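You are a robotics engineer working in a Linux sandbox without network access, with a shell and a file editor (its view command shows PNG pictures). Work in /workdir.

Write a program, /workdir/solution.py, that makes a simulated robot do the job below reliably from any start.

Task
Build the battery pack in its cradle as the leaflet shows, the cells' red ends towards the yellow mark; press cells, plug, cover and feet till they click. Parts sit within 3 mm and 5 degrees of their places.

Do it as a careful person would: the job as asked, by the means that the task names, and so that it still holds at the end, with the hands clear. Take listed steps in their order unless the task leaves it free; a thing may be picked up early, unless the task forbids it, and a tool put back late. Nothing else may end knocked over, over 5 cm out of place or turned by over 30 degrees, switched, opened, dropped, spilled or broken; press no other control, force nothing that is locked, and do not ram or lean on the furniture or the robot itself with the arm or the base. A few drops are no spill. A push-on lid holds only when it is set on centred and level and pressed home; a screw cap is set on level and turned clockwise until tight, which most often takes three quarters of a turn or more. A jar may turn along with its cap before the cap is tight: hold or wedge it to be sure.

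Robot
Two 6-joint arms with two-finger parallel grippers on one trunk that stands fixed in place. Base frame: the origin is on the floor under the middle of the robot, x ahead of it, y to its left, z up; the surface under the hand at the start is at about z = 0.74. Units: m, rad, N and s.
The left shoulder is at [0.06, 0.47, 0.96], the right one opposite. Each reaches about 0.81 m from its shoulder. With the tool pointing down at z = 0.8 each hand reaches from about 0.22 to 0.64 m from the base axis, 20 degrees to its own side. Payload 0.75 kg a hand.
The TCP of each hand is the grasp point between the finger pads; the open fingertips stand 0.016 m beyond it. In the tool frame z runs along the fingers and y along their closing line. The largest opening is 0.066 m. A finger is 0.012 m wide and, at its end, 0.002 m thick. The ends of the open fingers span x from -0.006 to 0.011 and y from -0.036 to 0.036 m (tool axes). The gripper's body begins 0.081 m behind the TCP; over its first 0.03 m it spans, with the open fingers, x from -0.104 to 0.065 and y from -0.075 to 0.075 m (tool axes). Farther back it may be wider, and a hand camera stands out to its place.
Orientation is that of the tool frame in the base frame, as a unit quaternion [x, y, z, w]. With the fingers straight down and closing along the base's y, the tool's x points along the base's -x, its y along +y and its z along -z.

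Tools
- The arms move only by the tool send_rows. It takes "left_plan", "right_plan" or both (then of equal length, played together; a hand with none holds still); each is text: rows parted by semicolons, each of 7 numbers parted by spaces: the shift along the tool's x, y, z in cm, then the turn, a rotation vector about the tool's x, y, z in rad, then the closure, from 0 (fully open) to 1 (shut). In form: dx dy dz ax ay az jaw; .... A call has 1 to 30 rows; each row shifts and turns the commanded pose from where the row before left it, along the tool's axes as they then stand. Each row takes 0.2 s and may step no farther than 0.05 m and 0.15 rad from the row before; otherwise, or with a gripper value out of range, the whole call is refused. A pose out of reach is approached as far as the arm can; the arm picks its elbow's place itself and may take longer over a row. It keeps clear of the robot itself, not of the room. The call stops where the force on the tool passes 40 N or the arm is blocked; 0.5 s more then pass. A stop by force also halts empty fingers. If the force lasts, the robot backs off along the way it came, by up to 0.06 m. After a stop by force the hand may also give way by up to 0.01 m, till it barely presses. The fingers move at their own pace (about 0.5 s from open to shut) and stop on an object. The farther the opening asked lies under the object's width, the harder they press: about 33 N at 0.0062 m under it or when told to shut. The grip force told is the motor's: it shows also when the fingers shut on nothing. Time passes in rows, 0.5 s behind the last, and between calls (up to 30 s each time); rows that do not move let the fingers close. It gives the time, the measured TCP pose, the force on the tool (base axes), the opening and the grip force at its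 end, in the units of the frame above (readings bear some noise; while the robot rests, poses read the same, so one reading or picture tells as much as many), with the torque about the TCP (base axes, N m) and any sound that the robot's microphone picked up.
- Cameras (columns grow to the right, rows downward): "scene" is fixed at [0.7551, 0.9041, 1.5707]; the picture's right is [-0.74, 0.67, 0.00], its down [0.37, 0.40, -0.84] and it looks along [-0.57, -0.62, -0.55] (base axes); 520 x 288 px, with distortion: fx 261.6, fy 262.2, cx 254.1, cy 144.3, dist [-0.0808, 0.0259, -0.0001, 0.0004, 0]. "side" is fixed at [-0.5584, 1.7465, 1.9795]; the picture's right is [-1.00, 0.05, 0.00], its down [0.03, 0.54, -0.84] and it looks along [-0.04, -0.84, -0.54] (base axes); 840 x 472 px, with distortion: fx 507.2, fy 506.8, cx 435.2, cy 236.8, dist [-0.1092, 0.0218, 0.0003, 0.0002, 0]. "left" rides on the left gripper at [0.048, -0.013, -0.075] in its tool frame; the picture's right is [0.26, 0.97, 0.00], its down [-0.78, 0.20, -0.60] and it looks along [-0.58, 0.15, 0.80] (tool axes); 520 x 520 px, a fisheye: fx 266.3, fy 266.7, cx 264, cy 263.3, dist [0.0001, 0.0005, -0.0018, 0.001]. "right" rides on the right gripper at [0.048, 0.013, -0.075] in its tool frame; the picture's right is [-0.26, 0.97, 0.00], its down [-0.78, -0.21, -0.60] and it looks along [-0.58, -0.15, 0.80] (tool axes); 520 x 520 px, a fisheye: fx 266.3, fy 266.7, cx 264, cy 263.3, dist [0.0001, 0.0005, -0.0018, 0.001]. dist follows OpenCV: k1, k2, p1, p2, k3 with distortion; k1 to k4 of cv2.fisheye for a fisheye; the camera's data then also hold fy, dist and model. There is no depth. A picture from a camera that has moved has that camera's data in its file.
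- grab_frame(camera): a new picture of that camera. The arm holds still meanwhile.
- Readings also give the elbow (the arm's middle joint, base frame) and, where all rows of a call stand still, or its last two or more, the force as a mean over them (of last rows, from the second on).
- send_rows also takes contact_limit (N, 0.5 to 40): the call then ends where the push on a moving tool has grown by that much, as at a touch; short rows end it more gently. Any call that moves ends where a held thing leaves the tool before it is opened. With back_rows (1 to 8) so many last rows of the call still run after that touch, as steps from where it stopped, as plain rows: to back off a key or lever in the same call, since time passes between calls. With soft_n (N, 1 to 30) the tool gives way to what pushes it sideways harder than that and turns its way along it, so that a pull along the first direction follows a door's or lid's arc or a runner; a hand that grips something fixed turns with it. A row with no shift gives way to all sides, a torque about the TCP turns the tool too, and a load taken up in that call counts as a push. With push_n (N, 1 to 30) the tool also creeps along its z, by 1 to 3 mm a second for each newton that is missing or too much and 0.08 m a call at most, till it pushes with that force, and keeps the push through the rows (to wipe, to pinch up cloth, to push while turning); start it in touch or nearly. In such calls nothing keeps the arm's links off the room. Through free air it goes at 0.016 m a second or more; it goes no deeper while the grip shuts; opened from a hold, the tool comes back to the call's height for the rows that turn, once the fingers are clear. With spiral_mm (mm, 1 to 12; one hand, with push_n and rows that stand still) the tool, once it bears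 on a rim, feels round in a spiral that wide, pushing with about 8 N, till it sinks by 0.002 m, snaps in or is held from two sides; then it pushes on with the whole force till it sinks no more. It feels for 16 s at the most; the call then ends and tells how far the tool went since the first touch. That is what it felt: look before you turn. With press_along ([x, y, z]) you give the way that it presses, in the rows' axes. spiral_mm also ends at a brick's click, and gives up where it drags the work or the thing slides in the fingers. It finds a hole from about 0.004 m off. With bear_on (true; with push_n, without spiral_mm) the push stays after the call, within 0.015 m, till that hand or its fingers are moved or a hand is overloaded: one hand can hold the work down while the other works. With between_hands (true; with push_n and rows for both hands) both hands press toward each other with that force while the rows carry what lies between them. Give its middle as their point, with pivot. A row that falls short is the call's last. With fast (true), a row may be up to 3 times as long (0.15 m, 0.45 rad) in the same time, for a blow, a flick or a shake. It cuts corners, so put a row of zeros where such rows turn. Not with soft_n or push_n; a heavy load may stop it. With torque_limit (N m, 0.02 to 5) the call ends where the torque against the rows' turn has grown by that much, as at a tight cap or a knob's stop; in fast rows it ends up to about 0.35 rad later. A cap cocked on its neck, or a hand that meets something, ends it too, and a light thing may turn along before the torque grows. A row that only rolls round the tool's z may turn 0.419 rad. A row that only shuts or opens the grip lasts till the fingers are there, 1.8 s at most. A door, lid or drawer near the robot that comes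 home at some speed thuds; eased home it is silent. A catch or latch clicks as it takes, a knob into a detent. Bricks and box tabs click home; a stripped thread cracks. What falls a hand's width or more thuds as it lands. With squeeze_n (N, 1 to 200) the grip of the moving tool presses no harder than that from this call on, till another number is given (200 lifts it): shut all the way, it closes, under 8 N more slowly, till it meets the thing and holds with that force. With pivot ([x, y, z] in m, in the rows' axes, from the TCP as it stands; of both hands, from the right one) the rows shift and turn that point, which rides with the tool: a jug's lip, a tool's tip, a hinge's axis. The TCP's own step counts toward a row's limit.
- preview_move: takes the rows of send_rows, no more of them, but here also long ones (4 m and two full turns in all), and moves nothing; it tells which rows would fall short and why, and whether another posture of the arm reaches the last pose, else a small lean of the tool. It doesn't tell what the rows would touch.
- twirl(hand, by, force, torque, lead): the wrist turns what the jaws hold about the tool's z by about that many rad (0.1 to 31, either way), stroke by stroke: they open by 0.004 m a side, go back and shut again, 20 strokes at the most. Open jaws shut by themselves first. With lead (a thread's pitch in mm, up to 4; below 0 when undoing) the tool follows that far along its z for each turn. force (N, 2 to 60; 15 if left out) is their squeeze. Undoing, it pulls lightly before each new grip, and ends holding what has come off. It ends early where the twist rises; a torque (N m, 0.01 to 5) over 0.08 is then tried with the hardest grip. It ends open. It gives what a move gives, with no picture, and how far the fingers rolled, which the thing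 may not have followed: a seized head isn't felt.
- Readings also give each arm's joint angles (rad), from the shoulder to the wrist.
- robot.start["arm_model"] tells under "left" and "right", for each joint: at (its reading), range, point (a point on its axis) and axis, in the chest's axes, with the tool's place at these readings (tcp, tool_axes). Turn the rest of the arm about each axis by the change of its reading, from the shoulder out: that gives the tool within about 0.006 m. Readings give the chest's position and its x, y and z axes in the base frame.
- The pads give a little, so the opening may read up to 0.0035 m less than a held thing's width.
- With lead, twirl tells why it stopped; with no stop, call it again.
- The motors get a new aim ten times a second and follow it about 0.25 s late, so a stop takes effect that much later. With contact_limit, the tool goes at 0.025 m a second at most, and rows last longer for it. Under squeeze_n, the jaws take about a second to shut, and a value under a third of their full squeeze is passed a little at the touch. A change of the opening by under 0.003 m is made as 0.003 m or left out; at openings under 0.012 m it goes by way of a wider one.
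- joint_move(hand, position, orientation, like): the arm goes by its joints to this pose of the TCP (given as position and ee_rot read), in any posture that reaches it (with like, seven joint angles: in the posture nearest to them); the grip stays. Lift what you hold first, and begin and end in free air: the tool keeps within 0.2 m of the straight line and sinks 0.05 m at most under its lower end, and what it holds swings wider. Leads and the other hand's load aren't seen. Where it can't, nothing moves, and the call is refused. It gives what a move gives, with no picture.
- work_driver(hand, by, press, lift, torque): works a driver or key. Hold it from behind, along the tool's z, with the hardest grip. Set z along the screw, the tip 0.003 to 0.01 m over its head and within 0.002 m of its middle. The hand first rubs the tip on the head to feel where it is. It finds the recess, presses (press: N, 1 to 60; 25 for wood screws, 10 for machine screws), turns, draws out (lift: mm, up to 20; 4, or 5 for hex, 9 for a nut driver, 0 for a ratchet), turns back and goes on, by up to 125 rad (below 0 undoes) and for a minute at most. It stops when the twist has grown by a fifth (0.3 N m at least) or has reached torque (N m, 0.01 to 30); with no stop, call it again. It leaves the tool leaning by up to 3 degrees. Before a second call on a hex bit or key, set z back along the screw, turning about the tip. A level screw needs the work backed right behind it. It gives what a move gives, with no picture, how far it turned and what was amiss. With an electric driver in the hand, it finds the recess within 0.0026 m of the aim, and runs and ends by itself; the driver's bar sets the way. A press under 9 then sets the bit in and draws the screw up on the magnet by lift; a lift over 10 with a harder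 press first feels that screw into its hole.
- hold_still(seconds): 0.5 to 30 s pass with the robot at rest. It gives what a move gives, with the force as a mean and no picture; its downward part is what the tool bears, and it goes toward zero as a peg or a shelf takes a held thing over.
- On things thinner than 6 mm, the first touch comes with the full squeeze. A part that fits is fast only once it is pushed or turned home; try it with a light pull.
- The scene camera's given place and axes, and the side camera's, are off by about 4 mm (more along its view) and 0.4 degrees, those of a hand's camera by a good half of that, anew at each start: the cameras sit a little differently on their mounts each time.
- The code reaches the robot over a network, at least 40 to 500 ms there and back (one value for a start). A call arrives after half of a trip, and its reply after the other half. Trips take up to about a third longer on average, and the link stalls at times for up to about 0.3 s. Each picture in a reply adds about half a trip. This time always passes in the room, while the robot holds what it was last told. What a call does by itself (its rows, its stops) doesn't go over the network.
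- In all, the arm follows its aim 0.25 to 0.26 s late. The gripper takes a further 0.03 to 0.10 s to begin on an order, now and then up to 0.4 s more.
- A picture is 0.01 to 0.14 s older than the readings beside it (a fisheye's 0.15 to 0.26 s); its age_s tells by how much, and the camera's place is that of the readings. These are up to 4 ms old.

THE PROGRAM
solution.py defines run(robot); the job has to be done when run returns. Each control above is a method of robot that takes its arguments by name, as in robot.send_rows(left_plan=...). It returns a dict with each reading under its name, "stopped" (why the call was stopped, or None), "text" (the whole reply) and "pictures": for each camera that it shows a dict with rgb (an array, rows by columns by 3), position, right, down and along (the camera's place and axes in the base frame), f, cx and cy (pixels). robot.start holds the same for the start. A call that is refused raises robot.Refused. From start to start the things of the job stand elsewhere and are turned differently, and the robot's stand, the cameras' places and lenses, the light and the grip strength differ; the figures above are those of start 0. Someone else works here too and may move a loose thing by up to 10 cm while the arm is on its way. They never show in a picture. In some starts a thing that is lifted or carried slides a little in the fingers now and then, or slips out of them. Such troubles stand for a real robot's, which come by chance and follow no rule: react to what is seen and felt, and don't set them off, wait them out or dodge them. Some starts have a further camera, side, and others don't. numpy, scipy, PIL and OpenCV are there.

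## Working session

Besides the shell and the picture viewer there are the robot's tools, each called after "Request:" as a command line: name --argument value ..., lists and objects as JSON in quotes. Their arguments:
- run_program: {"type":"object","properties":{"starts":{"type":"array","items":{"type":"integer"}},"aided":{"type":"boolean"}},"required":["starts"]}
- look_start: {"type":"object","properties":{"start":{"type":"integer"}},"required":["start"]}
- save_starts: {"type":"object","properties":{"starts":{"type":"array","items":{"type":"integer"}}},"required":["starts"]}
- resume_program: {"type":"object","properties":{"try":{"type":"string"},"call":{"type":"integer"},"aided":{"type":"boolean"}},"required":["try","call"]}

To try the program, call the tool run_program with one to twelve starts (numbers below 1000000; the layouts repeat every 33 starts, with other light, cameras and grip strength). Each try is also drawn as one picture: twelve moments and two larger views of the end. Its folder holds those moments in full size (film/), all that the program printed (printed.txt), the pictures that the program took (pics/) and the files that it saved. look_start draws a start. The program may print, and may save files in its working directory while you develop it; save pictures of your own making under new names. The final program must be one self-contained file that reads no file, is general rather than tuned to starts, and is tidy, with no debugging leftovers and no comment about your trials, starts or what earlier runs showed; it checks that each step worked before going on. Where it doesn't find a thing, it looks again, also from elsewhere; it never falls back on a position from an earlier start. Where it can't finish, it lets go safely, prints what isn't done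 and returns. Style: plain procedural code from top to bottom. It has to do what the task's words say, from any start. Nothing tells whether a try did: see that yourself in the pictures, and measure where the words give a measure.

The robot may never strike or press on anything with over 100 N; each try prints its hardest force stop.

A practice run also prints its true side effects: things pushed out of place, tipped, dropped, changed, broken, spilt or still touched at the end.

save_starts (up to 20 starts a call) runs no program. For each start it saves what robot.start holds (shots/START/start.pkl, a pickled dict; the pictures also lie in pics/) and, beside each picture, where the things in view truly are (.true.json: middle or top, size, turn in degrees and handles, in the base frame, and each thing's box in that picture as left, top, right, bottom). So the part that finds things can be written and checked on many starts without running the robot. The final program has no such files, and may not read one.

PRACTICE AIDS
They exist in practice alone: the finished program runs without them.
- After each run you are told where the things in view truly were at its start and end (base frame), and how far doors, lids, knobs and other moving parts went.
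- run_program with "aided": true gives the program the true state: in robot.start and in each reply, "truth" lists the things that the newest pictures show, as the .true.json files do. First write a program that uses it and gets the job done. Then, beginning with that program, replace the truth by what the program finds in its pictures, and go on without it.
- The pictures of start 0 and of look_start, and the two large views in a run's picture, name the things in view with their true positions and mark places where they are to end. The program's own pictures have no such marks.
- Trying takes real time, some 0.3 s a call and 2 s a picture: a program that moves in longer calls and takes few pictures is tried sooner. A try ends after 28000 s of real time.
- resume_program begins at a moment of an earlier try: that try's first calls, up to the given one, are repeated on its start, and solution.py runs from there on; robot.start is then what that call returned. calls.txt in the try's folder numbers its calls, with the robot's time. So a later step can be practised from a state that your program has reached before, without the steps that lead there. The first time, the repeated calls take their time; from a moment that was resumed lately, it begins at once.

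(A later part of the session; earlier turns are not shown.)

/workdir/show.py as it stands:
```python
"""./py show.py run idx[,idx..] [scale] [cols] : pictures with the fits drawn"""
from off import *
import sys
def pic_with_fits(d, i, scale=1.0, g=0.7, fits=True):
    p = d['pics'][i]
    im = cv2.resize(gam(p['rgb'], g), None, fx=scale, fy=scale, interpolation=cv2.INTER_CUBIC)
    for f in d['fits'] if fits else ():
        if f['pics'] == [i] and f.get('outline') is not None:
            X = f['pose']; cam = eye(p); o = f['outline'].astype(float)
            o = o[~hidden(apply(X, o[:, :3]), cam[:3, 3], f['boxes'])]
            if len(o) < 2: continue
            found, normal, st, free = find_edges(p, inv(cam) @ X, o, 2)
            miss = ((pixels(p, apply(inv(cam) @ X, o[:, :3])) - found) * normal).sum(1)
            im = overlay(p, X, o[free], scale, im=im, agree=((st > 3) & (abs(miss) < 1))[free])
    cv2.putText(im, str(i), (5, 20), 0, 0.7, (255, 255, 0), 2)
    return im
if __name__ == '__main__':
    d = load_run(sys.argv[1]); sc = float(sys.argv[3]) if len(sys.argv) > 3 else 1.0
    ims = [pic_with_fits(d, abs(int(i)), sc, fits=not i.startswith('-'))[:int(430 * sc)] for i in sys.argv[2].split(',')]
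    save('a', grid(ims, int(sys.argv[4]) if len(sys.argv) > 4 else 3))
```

```bash
cd /workdir; for s in 104 106; do echo == $s; awk '/PUT shell True/{p=1} /PLAN plug|PUT board False/{if(p) exit} p' runs/030_start$s/notes.txt | grep -v "ANCHOR\| track\| grip\|settle\|LOWER" | cut -c1-150 | tail -62; done
```

```text
== 104
[588|62]   SAID heard: snap
[588|62]   push 8 [-0.2  1.5  1.4] 12.7
[593|63]  station [-0.   0.4  1.9 -0.  -0.   0.3] play [-0.4  0.2  0.3] [(155, 1.0), (233, 0.97)]
[593|63] PUT cell True
[593|63] PLAN cell right seat1 cost 0.2 lean 5 9 from [ 327.9 -170.3  751.9] to [ 507.8 -161.   757.8]
[608|66] TAKE True [ 0.7  0.2 -3.5  9.5  0.3 -3. ]
[615|67]  station [ 1.6  1.2  0.6  0.  -0.1 -0.2] play [ 0. -0.  0.] [(64, 0.89), (95, 1.0)]
[616|68]  station [ 1.   0.1  0.9  0.  -0.1 -0. ] play [ 0.2 -0.  -0. ] [(70, 1.0), (70, 1.0)]
[620|68]   push 3 [-1.   1.4  7.3] 7.8
[622|68]   SAID heard: snap
[622|68]   push 8 [-0.5 -0.1  2.4] 8.0
[626|69]  station [ 0.9 -0.3  0.9  0.  -0.1 -0.1] play [ 0.4 -0.7 -0.1] [(123, 1.0), (168, 0.98)]
[626|69] PUT cell True
[626|69] PLAN cell left seat0 cost 0.7 lean 6 24 from [305.8  27.4 756.4] to [507.6 -21.6 757.8]
[648|72] TAKE True [-0.4  0.1 -3.8 -9.2  0.1 -4.2]
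[658|73]  station [-0.8  0.1  0.3  0.   0.   0.1] play [-0.  -0.1  0.1] [(61, 1.0), (76, 1.0)]
[659|74]  station [-0.2 -0.3  0.8  0.   0.  -0. ] play [0. 0. 0.] [(56, 1.0), (54, 1.0)]
[663|74]   push 3 [-0.3  0.9  5.6] 6.1
[665|74]   push 8 [-1.2 -0.4  1.6] 7.6
[666|74]   SAID heard: snap
[666|74]   push 14 [-1.3 -0.3 -0.6] 17.5
[671|75]  station [-1.2 -0.5  0.9 -0.   0.  -0. ] play [-0.7 -0.2  0. ] [(92, 1.0), (122, 0.96)]
[671|75] PUT cell True
[671|75] PLAN cell right seat1 cost 0.6 lean 0 0 from [ 581.6 -450.8  750. ] to [478.1 -90.8 757.8]
[688|78] TAKE True [ 6.7 -0.2 -4.6 -2.  -0.2 -3.2]
[694|79]  station [ 0.3  0.2  0.6  0.  -0.1 -0.1] play [ 0.   0.  -0.1] [(61, 1.0), (93, 0.99)]
[696|80]  station [ 0.3  0.2  1.   0.  -0.1  0.1] play [ 0. -0.  0.] [(55, 1.0), (84, 1.0)]
[700|80]   push 3 [1.  0.9 6.1] 8.8
[701|80]   SAID heard: snap
[701|80]   push 8 [1.2 0.9 1.4] 10.4
[706|81]  station [ 1.   0.4  0.7  0.  -0.1  0. ] play [0.6 0.3 0. ] [(128, 0.97), (165, 0.93)]
[706|81] PUT cell True
[706|81] PLAN cell right seat1 cost 0.7 lean 0 0 from [ 512.7 -407.7  750.5] to [ 478.1 -161.4  757.8]
[718|84] TAKE True [11.7 -0.  -4.5  3.  -0.1 -3.1]
[722|85]  station [ 0.8  0.   0.9  0.  -0.1  0.1] play [ 0.8 -0.   0. ] [(85, 0.98), (102, 0.96)]
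[724|86]  station [-0.3  0.2  0.8  0.  -0.1 -0. ] play [ 0.1  0.1 -0. ] [(83, 0.97), (102, 0.99)]
[728|86]   push 3 [-0.8  1.6  6.9] 9.5
[729|86]   SAID heard: snap
[729|86]   push 8 [-0.2  0.8  2.4] 10.2
[734|87]  station [-0.7 -0.1  0.7  0.  -0.1 -0.1] play [-0.6 -0.3 -0. ] [(181, 0.98), (202, 0.97)]
[734|87] PUT cell True
[734|87] PLAN cell right seat0 cost 1.8 lean 16 13 from [ 579.2 -116.3  748.8] to [478.6 -21.7 757.8]
[747|90] TAKE True [ 0.2 -0.2 -5.3 -8.1 -0.3 -2.1]
[753|91]  station [ 0.   0.3  1.2  0.1 -0.   0.1] play [0.  0.1 0. ] [(60, 1.0), (52, 0.95)]
[754|92]  station [ 0.   0.2  0.5  0.  -0.  -0. ] play [ 0.  0. -0.] [(50, 0.94), (30, 1.0)]
[760|92]   push 3 [-0.8  0.2  7.6] 4.6
[762|92]   push 8 [-0.3  0.3  3.9] 8.3
[763|92]   SAID heard: snap
[763|92]   push 14 [0.  0.6 0.8] 15.6
[768|93]  station [-0.2  0.7  1.1  0.1  0.  -0.1] play [-0.1  0.5 -0.2] [(85, 0.98), (84, 0.93)]
[768|93] PUT cell True
[768|93] PLAN board right seat0 cost 0.8 lean 2 0 from [384.1 -69.3 744.2] to [493.3 -91.6 748.1]
[777|96] TAKE True [-18.9   0.2  12.7 -10.2   0.1  14.1]
[780|97]  station [ 0.   0.3  1.   0.  -0.1  0. ] play [ 0. -0. -0.] [(65, 1.0), (82, 1.0)]
[781|98]  station [ 0.  -0.1  0.3  0.  -0.1  0. ] play [ 0. -0.  0.] [(58, 1.0), (71, 1.0)]
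[786|98]   push 3 [0.1 2.3 0.8] 10.4
[787|98]   push 8 [-0.2  2.6  0.7] 16.7
[792|99]  station [-0.  -0.6  0.8  0.  -0.1  0.3] play [ 0.  -0.7  0.3] [(141, 0.99), (153, 0.96)]
[792|99]  offset [0.1 0.6 0.1 1.8 0.5 0. ] 141 0.99
[792|99] HOME True True
[792|99] PUT board True
[803|101] INSPECT True [array([ 1., -0.,  0.])]
== 106
[620|75]  station [-0.1 -0.4  0.6 -0.   0.  -0.1] play [-0.1  0.  -0.1] [(70, 1.0), (102, 1.0)]
[626|75]   push 3 [0.4 0.  7.9] 7.4
[627|75]   SAID heard: snap
[627|75]   push 8 [-0.5 -1.2  2.9] 11.0
[631|76]  station [ 0.1 -1.1  0.6 -0.1  0.  -0.1] play [-0.1 -0.4  0. ] [(110, 1.0), (133, 0.96)]
[631|76] PUT cell True
[631|76] PLAN cell right seat1 cost 0.7 lean 6 6 from [ 557.6 -268.7  748.3] to [480.9 -50.7 757.4]
[650|79] TAKE True [ 4.1 -0.1 -4.3 -4.4 -0.1 -2. ]
[655|80]  station [-0.3  0.2  0.6  0.  -0.   0. ] play [-0.  -0.1  0.1] [(62, 1.0), (82, 0.96)]
[658|81]  station [ 0.   0.2  0.8  0.   0.  -0. ] play [ 0.   0.1 -0. ] [(54, 0.98), (43, 0.96)]
[665|81]   push 3 [-1.4  0.5  6.7] 5.8
[667|81]   SAID heard: snap
[667|81]   push 8 [-0.6 -0.2  1.2] 8.0
[671|82]  station [-0.  -0.2  0.8  0.   0.1  0. ] play [ 0.2 -0.3  0. ] [(128, 0.98), (153, 0.95)]
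[671|82] PUT cell True
[671|82] PLAN cell right seat1 cost 0.7 lean 0 0 from [ 486. -315.  748.] to [ 479.3 -120.9  757.4]
[684|85] TAKE True [ 9.4 -0.1 -4.9  0.7 -0.2 -3.6]
[687|86]  station [-0.4  0.9  0.4  0.   0.  -0.2] play [ 0.6  0.2 -0.1] [(86, 0.96), (99, 0.96)]
[689|87]  station [-0.6  0.1  0.5  0.   0.  -0. ] play [-0. -0.  0.] [(88, 0.97), (91, 0.98)]
[696|87]   push 3 [-0.5 -0.2  6.1] 9.1
[697|87]   SAID heard: snap
[697|87]   push 8 [-0.7 -0.2  1.4] 11.0
[701|88]  station [-0.7  0.3  1.3  0.  -0.   0. ] play [ 0.  -0.1  0.1] [(171, 0.95), (202, 0.96)]
[701|88] PUT cell True
[701|88] PLAN cell right seat0 cost 2.9 lean 23 24 from [ 675.4 -361.6  747.9] to [482.1  18.4 757.4]
[722|91] TAKE True [-6.8  0.3 -4.2  1.7  0.3 -6.4]
[730|92]  station [-1.   0.   0.9  0.  -0.1  0. ] play [-0.7  0.   0.1] [(98, 0.98), (69, 0.93)]
[732|93]  station [-0.9 -0.2 -1.   0.1 -0.1 -0. ] play [-0.5 -0.1 -0. ] [(96, 1.0), (69, 0.91)]
[736|93]   push 3 [-0.3 -0.3  7.3] 4.3
[737|93]   push 8 [-1.   0.4  6.5] 11.9
[739|93]   push 14 [-1.   0.5  6.4] 17.9
[740|93]   push 20 [-1.3  0.7  5.7] 23.8
[757|93]   SAID the right tool went since the first touch: [0.0013, 0.0025, 0.0001]
[758|93]   push spiral [-3.4  1.6  5.8] 0
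[759|93]   push 3 [-3.4  1.5  5.7] 8.1
[760|93]   push 8 [-3.6  1.6  5.1] 13.7
[762|93]   push 14 [-3.5  1.5  5. ] 16.0
[763|93]   push 20 [-3.5  1.5  4.8] 19.9
[765|94]  station [-0.6 -1.4  1.2  0.   0.   0.4] play [-0.5 -0.9  0.3] [(85, 0.89), (88, 0.99)]
[771|95]  station [-0.1  0.1  1.2  0.  -0.  -0.1] play [0. 0. 0.] [(90, 0.88), (30, 0.34)]
[780|95]   push 3 [-0.3 -4.6  9.6] 10.0
[781|95]   push 8 [-0.6 -4.4  8.6] 13.1
[798|95]   SAID the right tool went since the first touch: [0.0003, 0.0005, -0.002]
[799|95]   push spiral [-1.3 -4.5  7.4] 0
[800|95]   SAID heard: snap
[800|95]   push 3 [-1.8 -3.6  6.3] 10.1
[804|96]  station [-0.2  0.1  1.4  0.  -0.1 -0. ] play [0. 0. 0.] [(161, 0.95), (69, 0.36)]
[804|96] PUT cell True
[804|96] PLAN board right seat0 cost 0.8 lean 6 6 from [377.  -53.9 745.3] to [494.3 -50.1 747.7]
[818|99] TAKE True [-20.   -0.2  12.2 -11.5  -0.2  14.5]
[821|100]  station [ 0.   0.3  0.6  0.  -0.   0. ] play [0. 0. 0.] [(67, 1.0), (29, 0.35)]
[822|101]  station [ 0.   0.1  0.6  0.  -0.   0.1] play [0. 0. 0.] [(61, 1.0), (25, 0.34)]
[828|101]   push 3 [-0.7  0.9  9.8] 13.3
[829|101]   push 8 [-0.9  1.   9.6] 16.9
[836|101]   FELT stopped in row 2 (right hand): it sank and bears again, or is held from two sides; the commanded pose is now the measured one
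[836|101]   SAID the right tool went since the first touch: [-0.0024, -0.0009, -0.0053]
[837|101]   push spiral [ 0.4 -2.3  5.8] 0
[839|101]   push 3 [-0.  -2.   4.3] 11.4
[840|101]   push 8 [-0.2 -1.7  4. ] 17.6
[847|102]  station [-0.1 -2.1  1.2  0.   0.   0.3] play [ 0.1 -2.1  0.3] [(132, 0.96), (152, 0.95)]
[847|102]  offset [ 0.7  3.9 -0.   1.5  0.1 -0.3] 100 0.70
[847|102] HOME True False
```

```bash
cd /workdir; awk '/PUT board True/{p=1} p' runs/030_start104/notes.txt | grep -v "ANCHOR\| track\| grip\|settle\|LOWER" | cut -c1-150 | head -50;  awk '/847\|102\] HOME/{p=1} p' runs/030_start106/notes.txt | cut -c1-150 | head -30; ./py show.py runs/030_start106 -93,-94,-95,-96,-102,-104 0.9 3
```

```text
[792|99] PUT board True
[803|101] INSPECT True [array([ 1., -0.,  0.])]
[803|101] PLAN plug right spot cost 11.7 lean 1 1 from [ 457.  -487.7  749.5] to [ 480.  -450.   748.3]
[818|104] TAKE True [-3.7  6.9  0.2 -2.2 -1.8  0.1]
[839|108] INSPECT True [array([ 1., -0., -0.])]
[839|108] PLAN plug right spot cost 5.2 lean 42 29 from [ 481.5 -450.1  749.1] to [ 510.  -450.   752.6]
[854|111] TAKE True [-0.4 -0.1 -6.6 -5.3 -0.1  0.8]
[880|115] INSPECT True [array([ 0., -0.,  1.])]
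[880|115] PLAN plug right seat0 cost 0.0 lean 1 0 from [ 511.6 -454.8  751.1] to [ 492.1 -211.2  758.6]
[893|118] TAKE True [-5.2  0.1 -4.9  3.5  0.1 -3.5]
[898|119]  station [-0.  -0.6 -0.4 -0.  -0.  -0. ] play [ 0. -0.  0.] [(55, 1.0), (66, 0.97)]
[899|120]  station [ 0.   0.3  1.1 -0.  -0.1  0. ] play [ 0.  0. -0.] [(45, 0.92), (57, 0.97)]
[905|120]   push 3 [0.4 1.9 6.5] 13.2
[906|120]   push 8 [0.4 2.  6.3] 19.1
[923|120]   SAID the right tool went since the first touch: [0.001, 0.0021, -0.0048]
[924|120]   push spiral [-1.6  2.7  2.4] 0
[925|120]   push 3 [-1.6  2.7  1.9] 11.7
[927|120]   push 8 [-1.5  2.9  1.5] 17.6
[928|120]   SAID heard: snap
[928|120]   push 14 [-1.2  2.6  0.4] 22.7
[929|120]   push 1.0 [-1.3  2.4  0.7] 8.4
[933|121]  station [-0.2  0.9  0.9 -0.  -0.1  0.1] play [-0.5  0.9  0.1] [(102, 1.0), (76, 1.0)]
[933|121] PUT plug True
[933|121] PLAN cover right seat0 cost 0.0 lean 0 0 from [ 433.7 -329.9  740.9] to [493.5 -91.2 753.1]
[944|124] TAKE True [-4.8  0.2  3.4  3.9  0.2  4.8]
[948|125]  station [0. 0. 0. 0. 0. 0.] play [0. 0. 0.] [(0, 0.0), (0, 0.0)]
[950|126]  station [ 0.   0.5  0.1  0.   0.  -0.1] play [0. 0. 0.] [(44, 1.0), (0, 0.0)]
[953|126]   push 3 [0.1 1.3 2.3] 9.9
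[955|126]   SAID heard: snap
[955|126]   push 8 [0.7 1.1 1.3] 13.1
[960|127]  station [-0.2  0.5  1.5 -0.   0.  -0.2] play [-0.1  0.1 -0.1] [(132, 0.94), (239, 0.98)]
[960|127] PUT cover True
[960|127] PLAN foot right seat1 cost 0.0 lean 0 0 from [ 376.1 -251.7  737.6] to [ 493.2 -169.   769.3]
[973|130] TAKE True [-0.3 -6.   5.8 -0.3  2.7  7.2]
[977|131]  station [ 1.3  1.1  0.6  0.  -0.1 -0.1] play [ 0.5  0.7 -0. ] [(86, 0.99), (154, 0.91)]
[979|132]  station [ 0.8 -0.   0.2  0.  -0.1  0.1] play [ 0.3 -0.1  0. ] [(78, 1.0), (144, 0.91)]
[984|132]   push 3 [-0.2  0.4  2.3] 9.3
[985|132]   push 8 [-0.6  0.2  2. ] 14.9
[986|132]   SAID heard: snap
[986|132]   push 14 [-0.5  0.6  0.9] 23.2
[988|132]   push 1.0 [-0.7  0.5  1.1] 9.5
[991|133]  station [ 0.4 -1.1  0.7  0.  -0.1  0.1] play [-0.  -0.9 -0. ] [(99, 1.0), (197, 0.76)]
[991|133] PUT foot True
[991|133] PLAN foot right seat0 cost 0.5 lean 17 18 from [ 578.4 -184.9  738.5] to [493.6 -13.8 769.3]
[1010|136] TAKE True [ 5.3  0.   8.8 -3.4 -0.   7.4]
[1020|137]  station [ 0.8 -0.5  0.2  0.  -0.1 -0.1] play [ 0.  -0.5  0.1] [(61, 0.94), (101, 0.83)]
[1022|138]  station [ 0.5 -0.2  0.6  0.  -0.  -0. ] play [-0.1  0.1  0.1] [(63, 0.95), (119, 0.98)]
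[1027|138]   push 3 [-1.1  1.2  1.3] 7.2
[1028|138]   SAID heard: snap
[1028|138]   push 8 [-0.9  1.2  0. ] 12.6
[847|102] HOME True False
[847|102] PUT board False
[847|102] PLAN board right seat0 cost 5.7 lean 6 6 from [496.1 -51.  747.7] to [492.2 -50.2 747.7]
[849|103]  track True [ 0.1  0.5 -0.1  0.3  0.  -0.1] 89 0.63
[850|103]  settle [-2.6 -1.7 -4.8] [-0.7  0.7  0.1]
[850|104]  track False [-0.4  1.3 -0.   0.2  0.1 -0.4] 56 0.39
[868|112] SURVEY 1116012
[878|112] TAKE False 
[922|118] CLOSELY board 1
[942|126] SURVEY 1116012
[996|132] CLOSELY board 1
[1016|140] SURVEY 1116012
[1072|146] CLOSELY board 1
[1092|154] SURVEY 1116012
[1148|160] CLOSELY board 1
[1168|168] SURVEY 1116012
[1223|174] CLOSELY board 1
[1243|182] SURVEY 1116012
[1299|188] CLOSELY board 1
[1319|196] SURVEY 1116012
[1376|202] CLOSELY board 1
[1396|210] SURVEY 1116012
```

View /workdir/v/a.png

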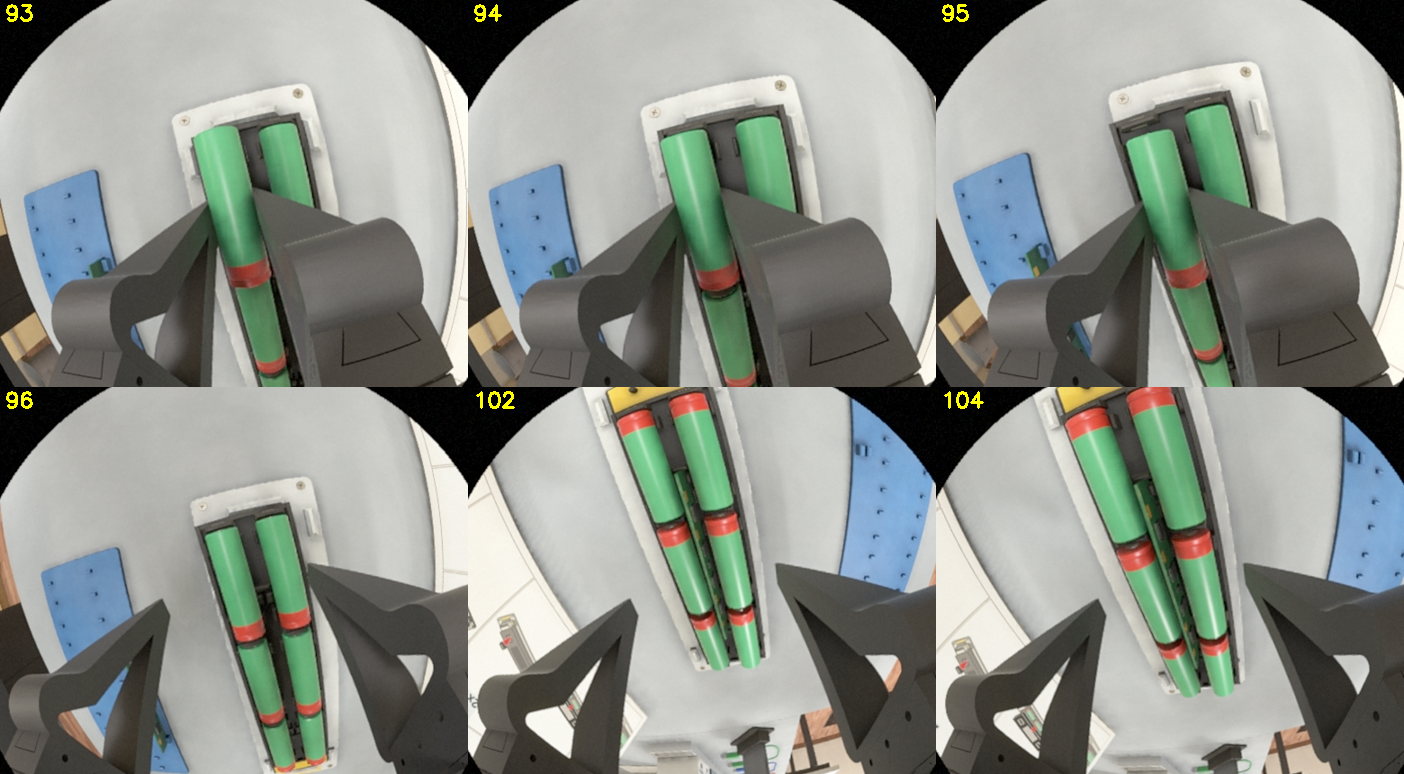

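```bash
cd /workdir; tail -8 runs/030_start104/notes.txt | cut -c1-170; tail -9 runs/030_start104/calls.txt; ls runs/030_start104/film | tail -4; ./py show.py runs/030_start104 -136,-138,-139 0.9 3; python3 - <<'EOF'
import cv2,glob,numpy as np
a=cv2.imread('/workdir/v/a.png'); f=cv2.imread('/workdir/runs/030_start104/film.png'); print(f.shape)
EOF
```

```text
[1024|138]  settle [ 0.5 -0.6  1.9] [ 0.1 -0.3 -0. ]
[1027|138]   push 3 [-1.1  1.2  1.3] 7.2
[1028|138]   SAID heard: snap
[1028|138]   push 8 [-0.9  1.2  0. ] 12.6
[1028|138] LOWER True clicks 1
[1029|138]   push 1.0 [-1.1  1.2  0.1] 7.0
[1033|139]  station [-0.5  0.7  1.1  0.  -0.   0.1] play [-0.7  0.6  0.1] [(127, 0.77), (150, 0.54)]
[1033|139] PUT foot True
571 1025.7 s send_rows
572 1027.0 s send_rows
573 1028.4 s send_rows
574 1029.3 s send_rows
575 1030.3 s send_rows
576 1031.7 s send_rows
577 1033.0 s send_rows
578 1033.0 s grab_frame
579 1037.8 s send_rows
08_570s.png
09_703s.png
10_868s.png
11_1038s.png
(1000, 1280, 3)
```

View /workdir/v/a.png

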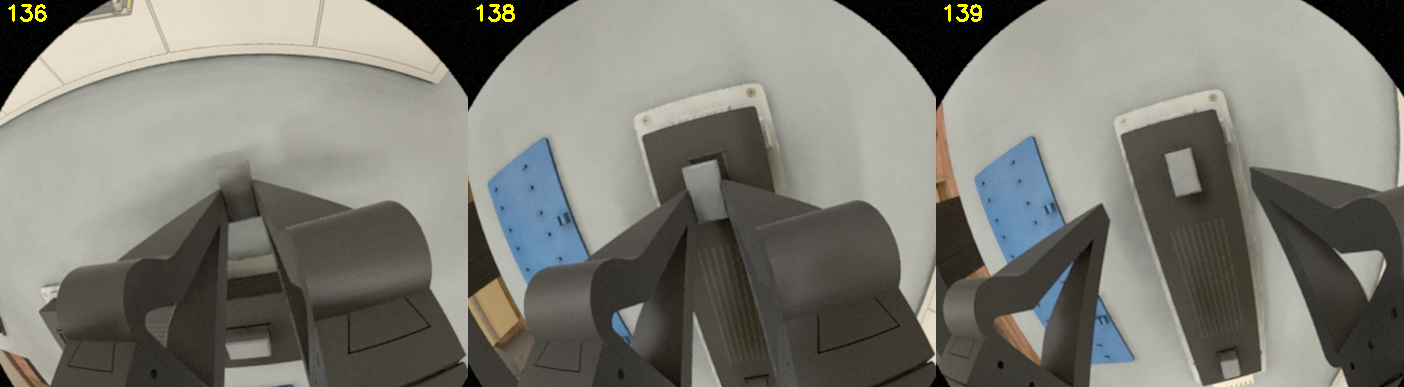

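```bash
cd /workdir; awk '/701\|88\] PLAN/{p=1} /PLAN board/{if(p) exit} p' runs/030_start106/notes.txt | grep "track\| grip\|settle\|LOWER" | cut -c1-150; cat > t2.py <<'EOF'
import re,glob,sys,numpy as np
# cell puts: grip depth, lean, force of click
rows=[]
for f in sorted(sum((glob.glob(f'runs/{r}_*/notes.txt') for r in sys.argv[1:]),[])):
    if '029_start56' in f or '029_start72' in f or '024_start23' in f: continue
    cur=None; n=0
    for l in open(f):
        l=l.split('] ',1)[1].strip()
        num=lambda s,k=0:[float(x) for x in re.findall(r'\[(.*?)\]',s)[k].split()]
        if l.startswith('PLAN'):
            w=l.split(); cur=dict(run=f.split('/')[1],lean=int(w[8]),cost=float(w[5]),n=n,pushes=[],hand=w[2]) if w[1]=='cell' and len(w)>8 and w[3]!='spot' else None
        elif cur is None: continue
        elif l.startswith('TAKE True'): v=num(l); cur['deep']=min(v[2],v[5]); cur['along']=(v[0]+v[3])/2
        elif l.startswith('push'): cur['pushes'].append((l.split()[1],num(l)))
        elif l.startswith('LOWER') and 'first' not in cur: cur['first']=len(cur['pushes']); cur['ok']='clicks 1' in l; rows.append(cur)
        elif l.startswith('PUT cell True'): n+=1
print(len(rows))
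from collections import Counter
print(Counter(r['first'] for r in rows))
for lo,hi in ((-9,-5.5),(-5.5,-5),(-5,-4.5),(-4.5,-4),(-4,-3),(-3,3)):
    R=[r for r in rows if lo<=r['deep']<hi]; print(lo,hi,len(R),sum(r['first']>3 for r in R),sum(not r['ok'] for r in R))
for r in rows:
    if r['first']>3: print(r['run'],r['n'],r['hand'],r['lean'],r['cost'],r['deep'],round(r['along']),r['ok'],' '.join(f"{a}:{v[0]:.1f},{v[1]:.1f},{v[2]:.1f}" for a,v in r['pushes'][:r['first']] if a in('3','20','spiral')))
EOF
python3 t2.py 021 024 029 030
```

```text
[710|89]  track True [-0.4 -0.6  0.5  0.  -0.   0.1] 85 1.00
[712|89]  settle [ 0.9 -0.5  0.9] [ 0.1 -0.1 -0.1]
[712|90]  track True [-0.1 -0.   0.6 -0.   0.1  0. ] 85 1.00
[714|90]  settle [ 0.6 -0.1 -0.4] [-0.   0.   0.2]
[719|90]  settle [-1.2 -1.2 -2.5] [-0.3  0.   0.1]
[722|91]  grip True [-0.7 -0.3  0.1  0.   0.2 -0.1] [(49, 0.96), (50, 0.98)] w 16.9
[730|92]  grip True [-0.   0.1 -0.1  0.   0.5  0. ] [(52, 1.0), (51, 0.98)] w 16.9
[732|92]  settle [ 1.9  1.3 -0.9] [ 0.2 -0.5  0. ]
[732|93]  grip True [-0.  -0.2  0.1  0.   0.2 -0.1] [(46, 0.9), (49, 0.96)] w 16.9
[733|93]  settle [-0.1  0.2  2.7] [-0.1  0.2  0. ]
[765|93] LOWER False clicks 0
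[765|94]  grip True [ 1.7  0.1  1.1  0.   7.  -0.5] [(24, 0.47), (43, 0.86)] w 16.9
[771|94]  settle [-1.3 -5.  -1.5] [-0.6  0.5 -0.4]
[771|95]  grip True [-0.   0.2 -0.6  0.   0.6  0.6] [(40, 0.78), (47, 0.92)] w 16.9
[776|95]  settle [-3.4 -2.2  0.3] [0.  0.1 0.1]
[800|95] LOWER True clicks 1
222
Counter({2: 166, 3: 46, 4: 6, 1: 3, 9: 1})
-9 -5.5 5 1 1
-5.5 -5 8 0 0
-5 -4.5 38 1 1
-4.5 -4 51 3 3
-4 -3 89 2 1
-3 3 31 0 0
021_start54 4 right 6 0.7 -3.1 0 False 3:0.5,1.3,5.3 20:2.7,-0.3,-6.4
021_start63 2 left 36 2.8 -5.0 -7 False 3:1.8,-0.2,7.1 20:2.5,0.4,2.5
024_start34 5 right 11 1.3 -3.7 10 True 3:0.2,0.6,6.2 20:0.9,-0.2,-1.6
030_start102 5 right 6 1.0 -4.5 4 False 3:-0.8,2.4,8.6 20:-0.6,0.9,1.9
030_start106 5 right 24 2.9 -6.4 -3 False 3:-0.3,-0.3,7.3 20:-1.3,0.7,5.7 spiral:-3.4,1.6,5.8 3:-3.4,1.5,5.7 20:-3.5,1.5,4.8
030_start107 5 right 11 1.4 -4.4 11 False 3:0.1,1.2,5.7 20:1.3,0.7,-4.9
030_start110 5 right 27 7.1 -4.2 9 False 3:0.8,3.9,7.3 20:1.1,1.5,2.7
```

```bash
cd /workdir; for s in 102 107 110; do echo == $s; grep -B17 -A14 -m1 "LOWER True clicks 0" <(awk '/PUT cell True/{n++} n>=5' runs/030_start$s/notes.txt) | grep -v "settle\| track" | cut -c1-140; done
```

```text
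== 102
[655|73]  grip True [ 0.2  0.2  0.3  0.   0.2 -0. ] [(49, 0.98), (48, 0.96)] w 17.0
[655|73] TAKE True [ 7.8 -0.2 -4.5 -0.7 -0.2 -2.2]
[661|74]  grip True [ 0.1 -0.1  0.3  0.   0.   0.3] [(48, 0.96), (47, 0.94)] w 17.0
[661|74]  station [-0.4  0.3  0.6  0.  -0.  -0.1] play [ 0.1  0.2 -0.1] [(94, 0.97), (67, 0.68)]
[665|75]  grip True [ 0.1 -0.   0.1 -0.  -0.  -0. ] [(45, 0.9), (44, 0.88)] w 17.0
[665|75]  station [-0.5 -0.2  0.7  0.  -0.   0. ] play [ 0.1 -0.2  0.1] [(88, 0.96), (30, 0.48)]
[674|75]   push 3 [-0.8  2.4  8.6] 9.6
[675|75]   push 8 [-1.   2.1  7.7] 16.5
[677|75]   push 14 [-0.4  0.7  2.9] 19.8
[679|75]   push 20 [-0.6  0.9  1.9] 23.9
[679|75] LOWER True clicks 0
[685|76]  station [ 2.  -0.3  0.5  0.  -0.  -0.2] play [ 2.3 -0.4 -0.2] [(179, 0.98), (192, 0.99)]
[685|76]  offset [-3.5  0.7  8.3  0.1  3.3 -2.7] 76 0.89
[685|76] HOME True False
[685|76] PUT cell False
[685|76] PLAN cell right seat0 cost 0.7 lean 3 0 from [ 524.9 -161.7  766.8] to [ 524.2 -165.2  758.5]
[702|79]  grip True [ 3.  -0.  -1.8  0.   7.5 -0.8] [(37, 0.66), (51, 0.93)] w 17.0
[702|79] TAKE True [-1.3 -0.  -2.7  7.1  0.1 -0.2]
[704|80]  grip True [ 0.2 -0.  -0.1  0.   0.4 -0.2] [(48, 0.87), (48, 0.87)] w 17.0
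[704|80]  station [-0.1 -0.1  0.7  0.   0.   0.1] play [0.  0.1 0.1] [(62, 1.0), (58, 1.0)]
== 107
[520|70]  grip True [-1.1  0.3  0.5  0.   0.2 -1. ] [(43, 1.0), (43, 1.0)] w 17.0
[520|70] TAKE True [15.5 -0.  -4.4  7.3 -0.2 -1.2]
[524|71]  grip True [ 0.  -0.3 -0.  -0.   0.2  0.7] [(37, 0.86), (37, 0.86)] w 17.0
[524|71]  station [ 0.4 -0.1 -0.2 -0.   0.   0.1] play [ 0.4 -0.   0.1] [(92, 0.96), (63, 0.98)]
[526|72]  grip True [ 0.   0.3  0.1 -0.   0.1 -0.5] [(39, 0.91), (39, 0.91)] w 17.0
[526|72]  station [-0.3 -0.3 -0.4 -0.  -0.   0.1] play [ 0. -0.  0.] [(85, 0.94), (57, 0.98)]
[532|72]   push 3 [0.1 1.2 5.7] 7.7
[533|72]   push 8 [0.4 1.  3.8] 12.0
[535|72]   push 14 [ 0.4  0.9 -0.7] 17.9
[536|72]   push 20 [ 1.3  0.7 -4.9] 22.6
[536|72] LOWER True clicks 0
[542|73]  station [-0.3 -0.6  0.  -0.   0.1 -0.1] play [-0.3 -0.7 -0.2] [(170, 0.93), (141, 0.96)]
[542|73]  offset [-1.   1.8 -2.4  0.   0.4 -0.5] 38 0.45
[556|73]   push 4 [-2.2  0.9 14.5] 13.1
[558|73]   push 10 [-2.2  1.1 14.4] 18.7
[560|73]   push 16 [-2.2  1.5 14.3] 24.3
[580|73]   push 4 [-7.   1.6 18.2] 11.0
[582|73]   push 10 [-7.   1.7 18.4] 15.1
[584|73]   push 16 [-7.1  1.8 18.1] 24.7
[601|73]   push 4 [10.2 -0.1 12.4] 12.6
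[602|73]   push 10 [10.1 -0.1 12.3] 18.3
[604|73]   push 16 [10.  -0.1 12.1] 24.8
== 110
[580|79]  grip True [ 0.3 -0.3  1.3 -0.   0.4  0.5] [(60, 1.0), (60, 1.0)] w 17.2
[580|79] TAKE True [ 5.2  0.3 -2.  13.7  0.2 -4.2]
[585|80]  grip True [ 0.1 -0.1  0.3  0.  -0.2 -0.1] [(59, 0.98), (60, 1.0)] w 17.2
[585|80]  station [-0.6  0.2  0.2  0.  -0.   0. ] play [-1.1 -0.   0. ] [(96, 1.0), (92, 0.94)]
[586|81]  grip True [ 0.  -0.  -0.  -0.  -0.1  0. ] [(52, 0.87), (52, 0.87)] w 17.2
[586|81]  station [ 0.3  0.1  0.4  0.1 -0.1 -0. ] play [-0.3 -0.   0. ] [(83, 0.87), (84, 0.95)]
[592|81]   push 3 [0.8 3.9 7.3] 6.3
[594|81]   push 8 [0.5 3.3 6.1] 13.0
[595|81]   push 14 [1.1 1.5 2.9] 19.7
[597|81]   push 20 [1.1 1.5 2.7] 27.8
[597|81] LOWER True clicks 0
[602|82]  station [ 0.5  0.   0.5  0.  -0.  -0.1] play [ 0.1  0.  -0. ] [(188, 1.0), (188, 0.94)]
[602|82]  offset [ 0.3  0.2  5.2 -0.  -0.8 -0.1] 85 1.00
[617|82]   SAID heard: snap
[617|82]   push 4 [ 5.5  1.6 11.7] 6.6
[620|82] TIPS True
[620|82] HOME True True
[620|82] PUT cell True
[620|82] PLAN board right seat0 cost 4.9 lean 24 24 from [425.6 -41.8 745.4] to [542.5 -36.7 748.3]
```

```bash
cd /workdir; cat > tput.py <<'EOF'
"""python3 tput.py kind RUN...: every attempt at lowering"""
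import re,glob,sys,numpy as np
rows=[]
for f in sorted(sum((glob.glob(f'runs/{r}_*/notes.txt') for r in sys.argv[2:]),[])):
    if '024_start23' in f: continue
    plan=None
    for l in open(f):
        l=l.split('] ',1)[1].strip()
        num=lambda s,k=0:[float(x) for x in re.findall(r'\[(.*?)\]',s)[k].split()]
        if l.startswith('PLAN'):
            w=l.split(); plan=dict(run=f.split('/')[1].replace('start',''),lean=int(w[8]),cost=float(w[5]),hand=w[2][0],to=num(l,1),k=0) if w[1]==sys.argv[1] and len(w)>8 and w[3]!='spot' else None; P=[]
        elif plan is None: continue
        elif l.startswith('TAKE True'): v=num(l); plan['along']=(v[0]+v[3])/2
        elif l.startswith('settle'): st=num(l)
        elif l.startswith('push'): P.append((l.split()[1],num(l)))
        elif l.startswith('LOWER'): rows.append(dict(plan,P=P,res=l[6],st=st)); P=[]; plan['k']+=1
for r in sorted(rows,key=lambda r:r['lean']):
    print(r['run'],r['k'],r['hand'],r['lean'],round(r['along']),r['res'],'|',' '.join(f"{a[0]}:{v[0]:.1f},{v[1]:.1f},{v[2]:.1f}" for a,v in r['P'][:3]))
EOF
python3 tput.py shell 021 024 029 030
```

```text
021_43 0 l 0 0 T | 3:0.4,0.3,1.7 8:-0.1,0.6,-0.9
024_26 0 l 0 16 T | 3:1.9,2.8,4.9 8:2.1,1.4,2.1 s:1.0,1.0,0.5
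024_28 0 l 0 -1 T | 3:0.8,0.9,2.0 8:1.0,1.1,0.1
030_103 0 l 0 -31 T | 3:0.2,-0.7,0.1 8:0.3,-0.7,0.1
030_108 0 l 0 14 T | 3:-0.7,-0.4,0.5 8:-0.4,-0.2,0.3
030_109 0 l 0 0 T | 3:0.8,1.3,2.2 8:0.4,1.0,-0.1
021_50 0 l 6 -15 T | 3:-1.2,-0.7,0.5 8:-1.2,-0.6,0.4
021_60 0 l 6 -16 T | 3:-0.0,0.8,-0.2 8:-0.0,0.9,-0.4
024_34 0 l 6 -78 T | 3:1.1,1.0,0.4 8:1.2,1.1,0.4
029_62 0 l 6 -44 T | 3:0.4,0.0,1.2 8:0.3,0.1,1.1
029_70 0 l 6 0 T | 3:0.2,0.2,0.7 8:0.4,0.6,0.4
029_71 0 r 6 -29 T | 3:-0.8,0.5,1.0 8:-0.4,0.3,-0.3
029_75 0 l 6 14 T | 3:1.0,0.9,0.2 8:1.0,1.1,0.2
029_78 0 l 6 -15 T | 3:0.2,0.1,0.2 8:0.6,0.2,-0.1
030_100 0 l 6 -75 T | 3:0.6,0.7,0.5 8:0.8,0.9,0.1
030_101 0 l 6 -16 T | 3:1.2,0.6,2.6 8:0.8,-0.1,-0.1
030_99 0 r 6 -1 T | 3:-1.1,1.7,5.4 8:-0.3,1.4,2.6 s:1.2,0.1,1.3
021_35 0 l 11 14 T | 3:0.4,-0.3,0.1 8:0.4,-0.0,-0.0
021_49 0 l 11 -31 T | 3:1.7,0.7,1.6 8:1.9,0.8,1.5 s:2.3,1.1,0.7
024_29 0 l 11 30 T | 3:-0.1,0.1,0.9 8:-0.1,-0.1,0.9
030_102 0 r 11 -2 T | 3:-0.9,0.6,4.9 8:-1.0,0.6,4.3 s:-0.1,-0.1,0.7
030_107 0 l 11 -45 T | 3:-0.1,1.0,0.1 8:-0.1,1.1,0.0
021_46 0 r 18 73 T | 3:-1.4,-1.0,-1.3 8:-1.4,-0.6,-1.6
024_25 0 l 18 -61 T | 3:1.3,-0.1,2.0 8:1.3,0.2,2.0 s:0.8,-0.2,0.6
024_31 0 l 18 -60 T | 3:0.9,0.6,-0.1 8:0.9,0.7,-0.2
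029_56 0 l 18 -16 T | 3:1.0,1.3,4.5 8:-0.1,-0.3,0.8
029_72 0 r 18 17 T | 3:0.0,0.1,1.5 8:-0.2,0.3,1.3 s:-0.9,1.8,1.6
030_105 0 l 18 -14 T | 3:0.3,0.0,0.8 8:0.7,0.5,0.8
021_63 0 r 24 31 T | 3:0.1,0.3,2.4 8:0.4,0.5,-0.0
029_65 0 l 24 -44 T | 3:1.0,0.1,0.7 8:1.0,0.3,1.0
021_54 0 l 29 -30 T | 3:0.1,1.1,-0.1 8:0.1,1.2,-0.1
021_63 0 l 29 -74 T | 3:2.3,0.1,1.0 8:2.5,0.1,1.5 s:1.1,2.2,1.7
024_24 0 l 29 -30 T | 3:1.5,0.9,0.4 8:1.6,1.0,0.3 s:0.8,1.9,0.0
029_77 0 l 29 -61 T | 3:-0.1,-0.1,-0.3 8:0.0,0.1,-0.3
030_102 0 r 29 73 F | 3:0.4,0.2,4.3 8:0.4,0.4,3.9 s:0.6,-4.3,1.1
030_102 1 r 29 73 T | 3:-3.9,2.1,6.3 8:-4.3,2.1,5.5 s:-1.5,-2.0,1.4
030_104 0 l 29 -59 F | 3:2.9,1.5,5.4 8:4.8,1.0,1.8 s:4.5,-5.8,2.2
030_104 1 l 29 -59 F | 3:2.3,1.2,5.6 8:2.1,1.0,4.9 s:3.2,1.8,3.4
030_104 2 l 29 -59 F | 3:-0.1,0.6,1.5 8:-0.2,0.4,1.3 s:-2.2,-2.9,4.3
030_104 3 l 29 -59 F | 3:1.7,1.0,5.5 8:1.3,0.2,2.5 s:-0.6,-3.9,3.5
030_104 0 l 29 -59 F | 3:2.6,1.5,4.7 8:3.6,0.6,1.0 s:1.4,1.2,1.6
030_104 1 l 29 -59 F | 3:1.9,2.4,6.0 8:2.9,2.8,6.1 s:3.7,-2.6,-1.0
030_104 2 l 29 -59 T | 3:0.2,0.0,1.6 8:0.2,0.2,1.5 s:-0.0,-0.3,1.0
030_110 0 l 29 -75 T | 3:0.9,1.0,-0.4 8:1.1,1.3,-0.5 s:0.5,0.5,-0.9
030_99 0 l 29 -59 T | 3:1.0,0.4,0.7 8:1.0,0.7,0.7
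021_40 0 l 36 -59 T | 3:0.8,0.5,0.4 8:0.7,0.4,0.5
021_53 0 l 36 -45 T | 3:0.7,0.3,0.8 8:0.8,0.5,0.6
024_36 0 r 36 74 F | 3:-2.3,2.4,6.1 8:-3.7,1.7,5.6 s:0.1,-9.6,2.7
024_36 1 r 36 74 F | 3:-1.9,1.2,6.0 8:-2.8,1.3,5.3 s:-0.3,-7.1,2.7
024_36 2 r 36 74 T | 3:-1.1,0.6,5.2 8:-1.4,0.7,4.5 s:-0.2,-1.2,0.3
029_79 0 l 36 -59 F | 3:0.2,0.8,1.2 8:0.1,0.7,1.2 s:0.3,0.6,1.6
029_79 1 l 36 -59 F | 3:2.0,1.7,5.8 8:2.2,1.6,5.7 s:3.9,0.0,2.2
029_79 2 l 36 -59 T | 3:-0.1,0.2,1.4 8:0.0,0.2,1.6 s:-1.2,-1.6,1.7
030_106 0 l 36 -58 F | 3:4.5,1.3,6.3 8:5.7,-0.7,2.1 s:5.6,1.8,2.5
030_106 1 l 36 -58 F | 3:1.2,0.8,2.8 8:1.1,0.7,2.9 s:1.9,8.0,3.4
030_106 2 l 36 -58 F | 3:4.3,1.3,5.2 8:5.6,0.4,1.5 s:1.4,-0.7,2.3
030_106 3 l 36 -58 F | 3:0.7,0.0,2.6 8:0.7,-0.0,2.9 s:-1.0,-2.3,5.0
030_106 0 l 36 -59 T | 3:0.5,-0.1,3.9 8:0.1,-1.3,0.6
```

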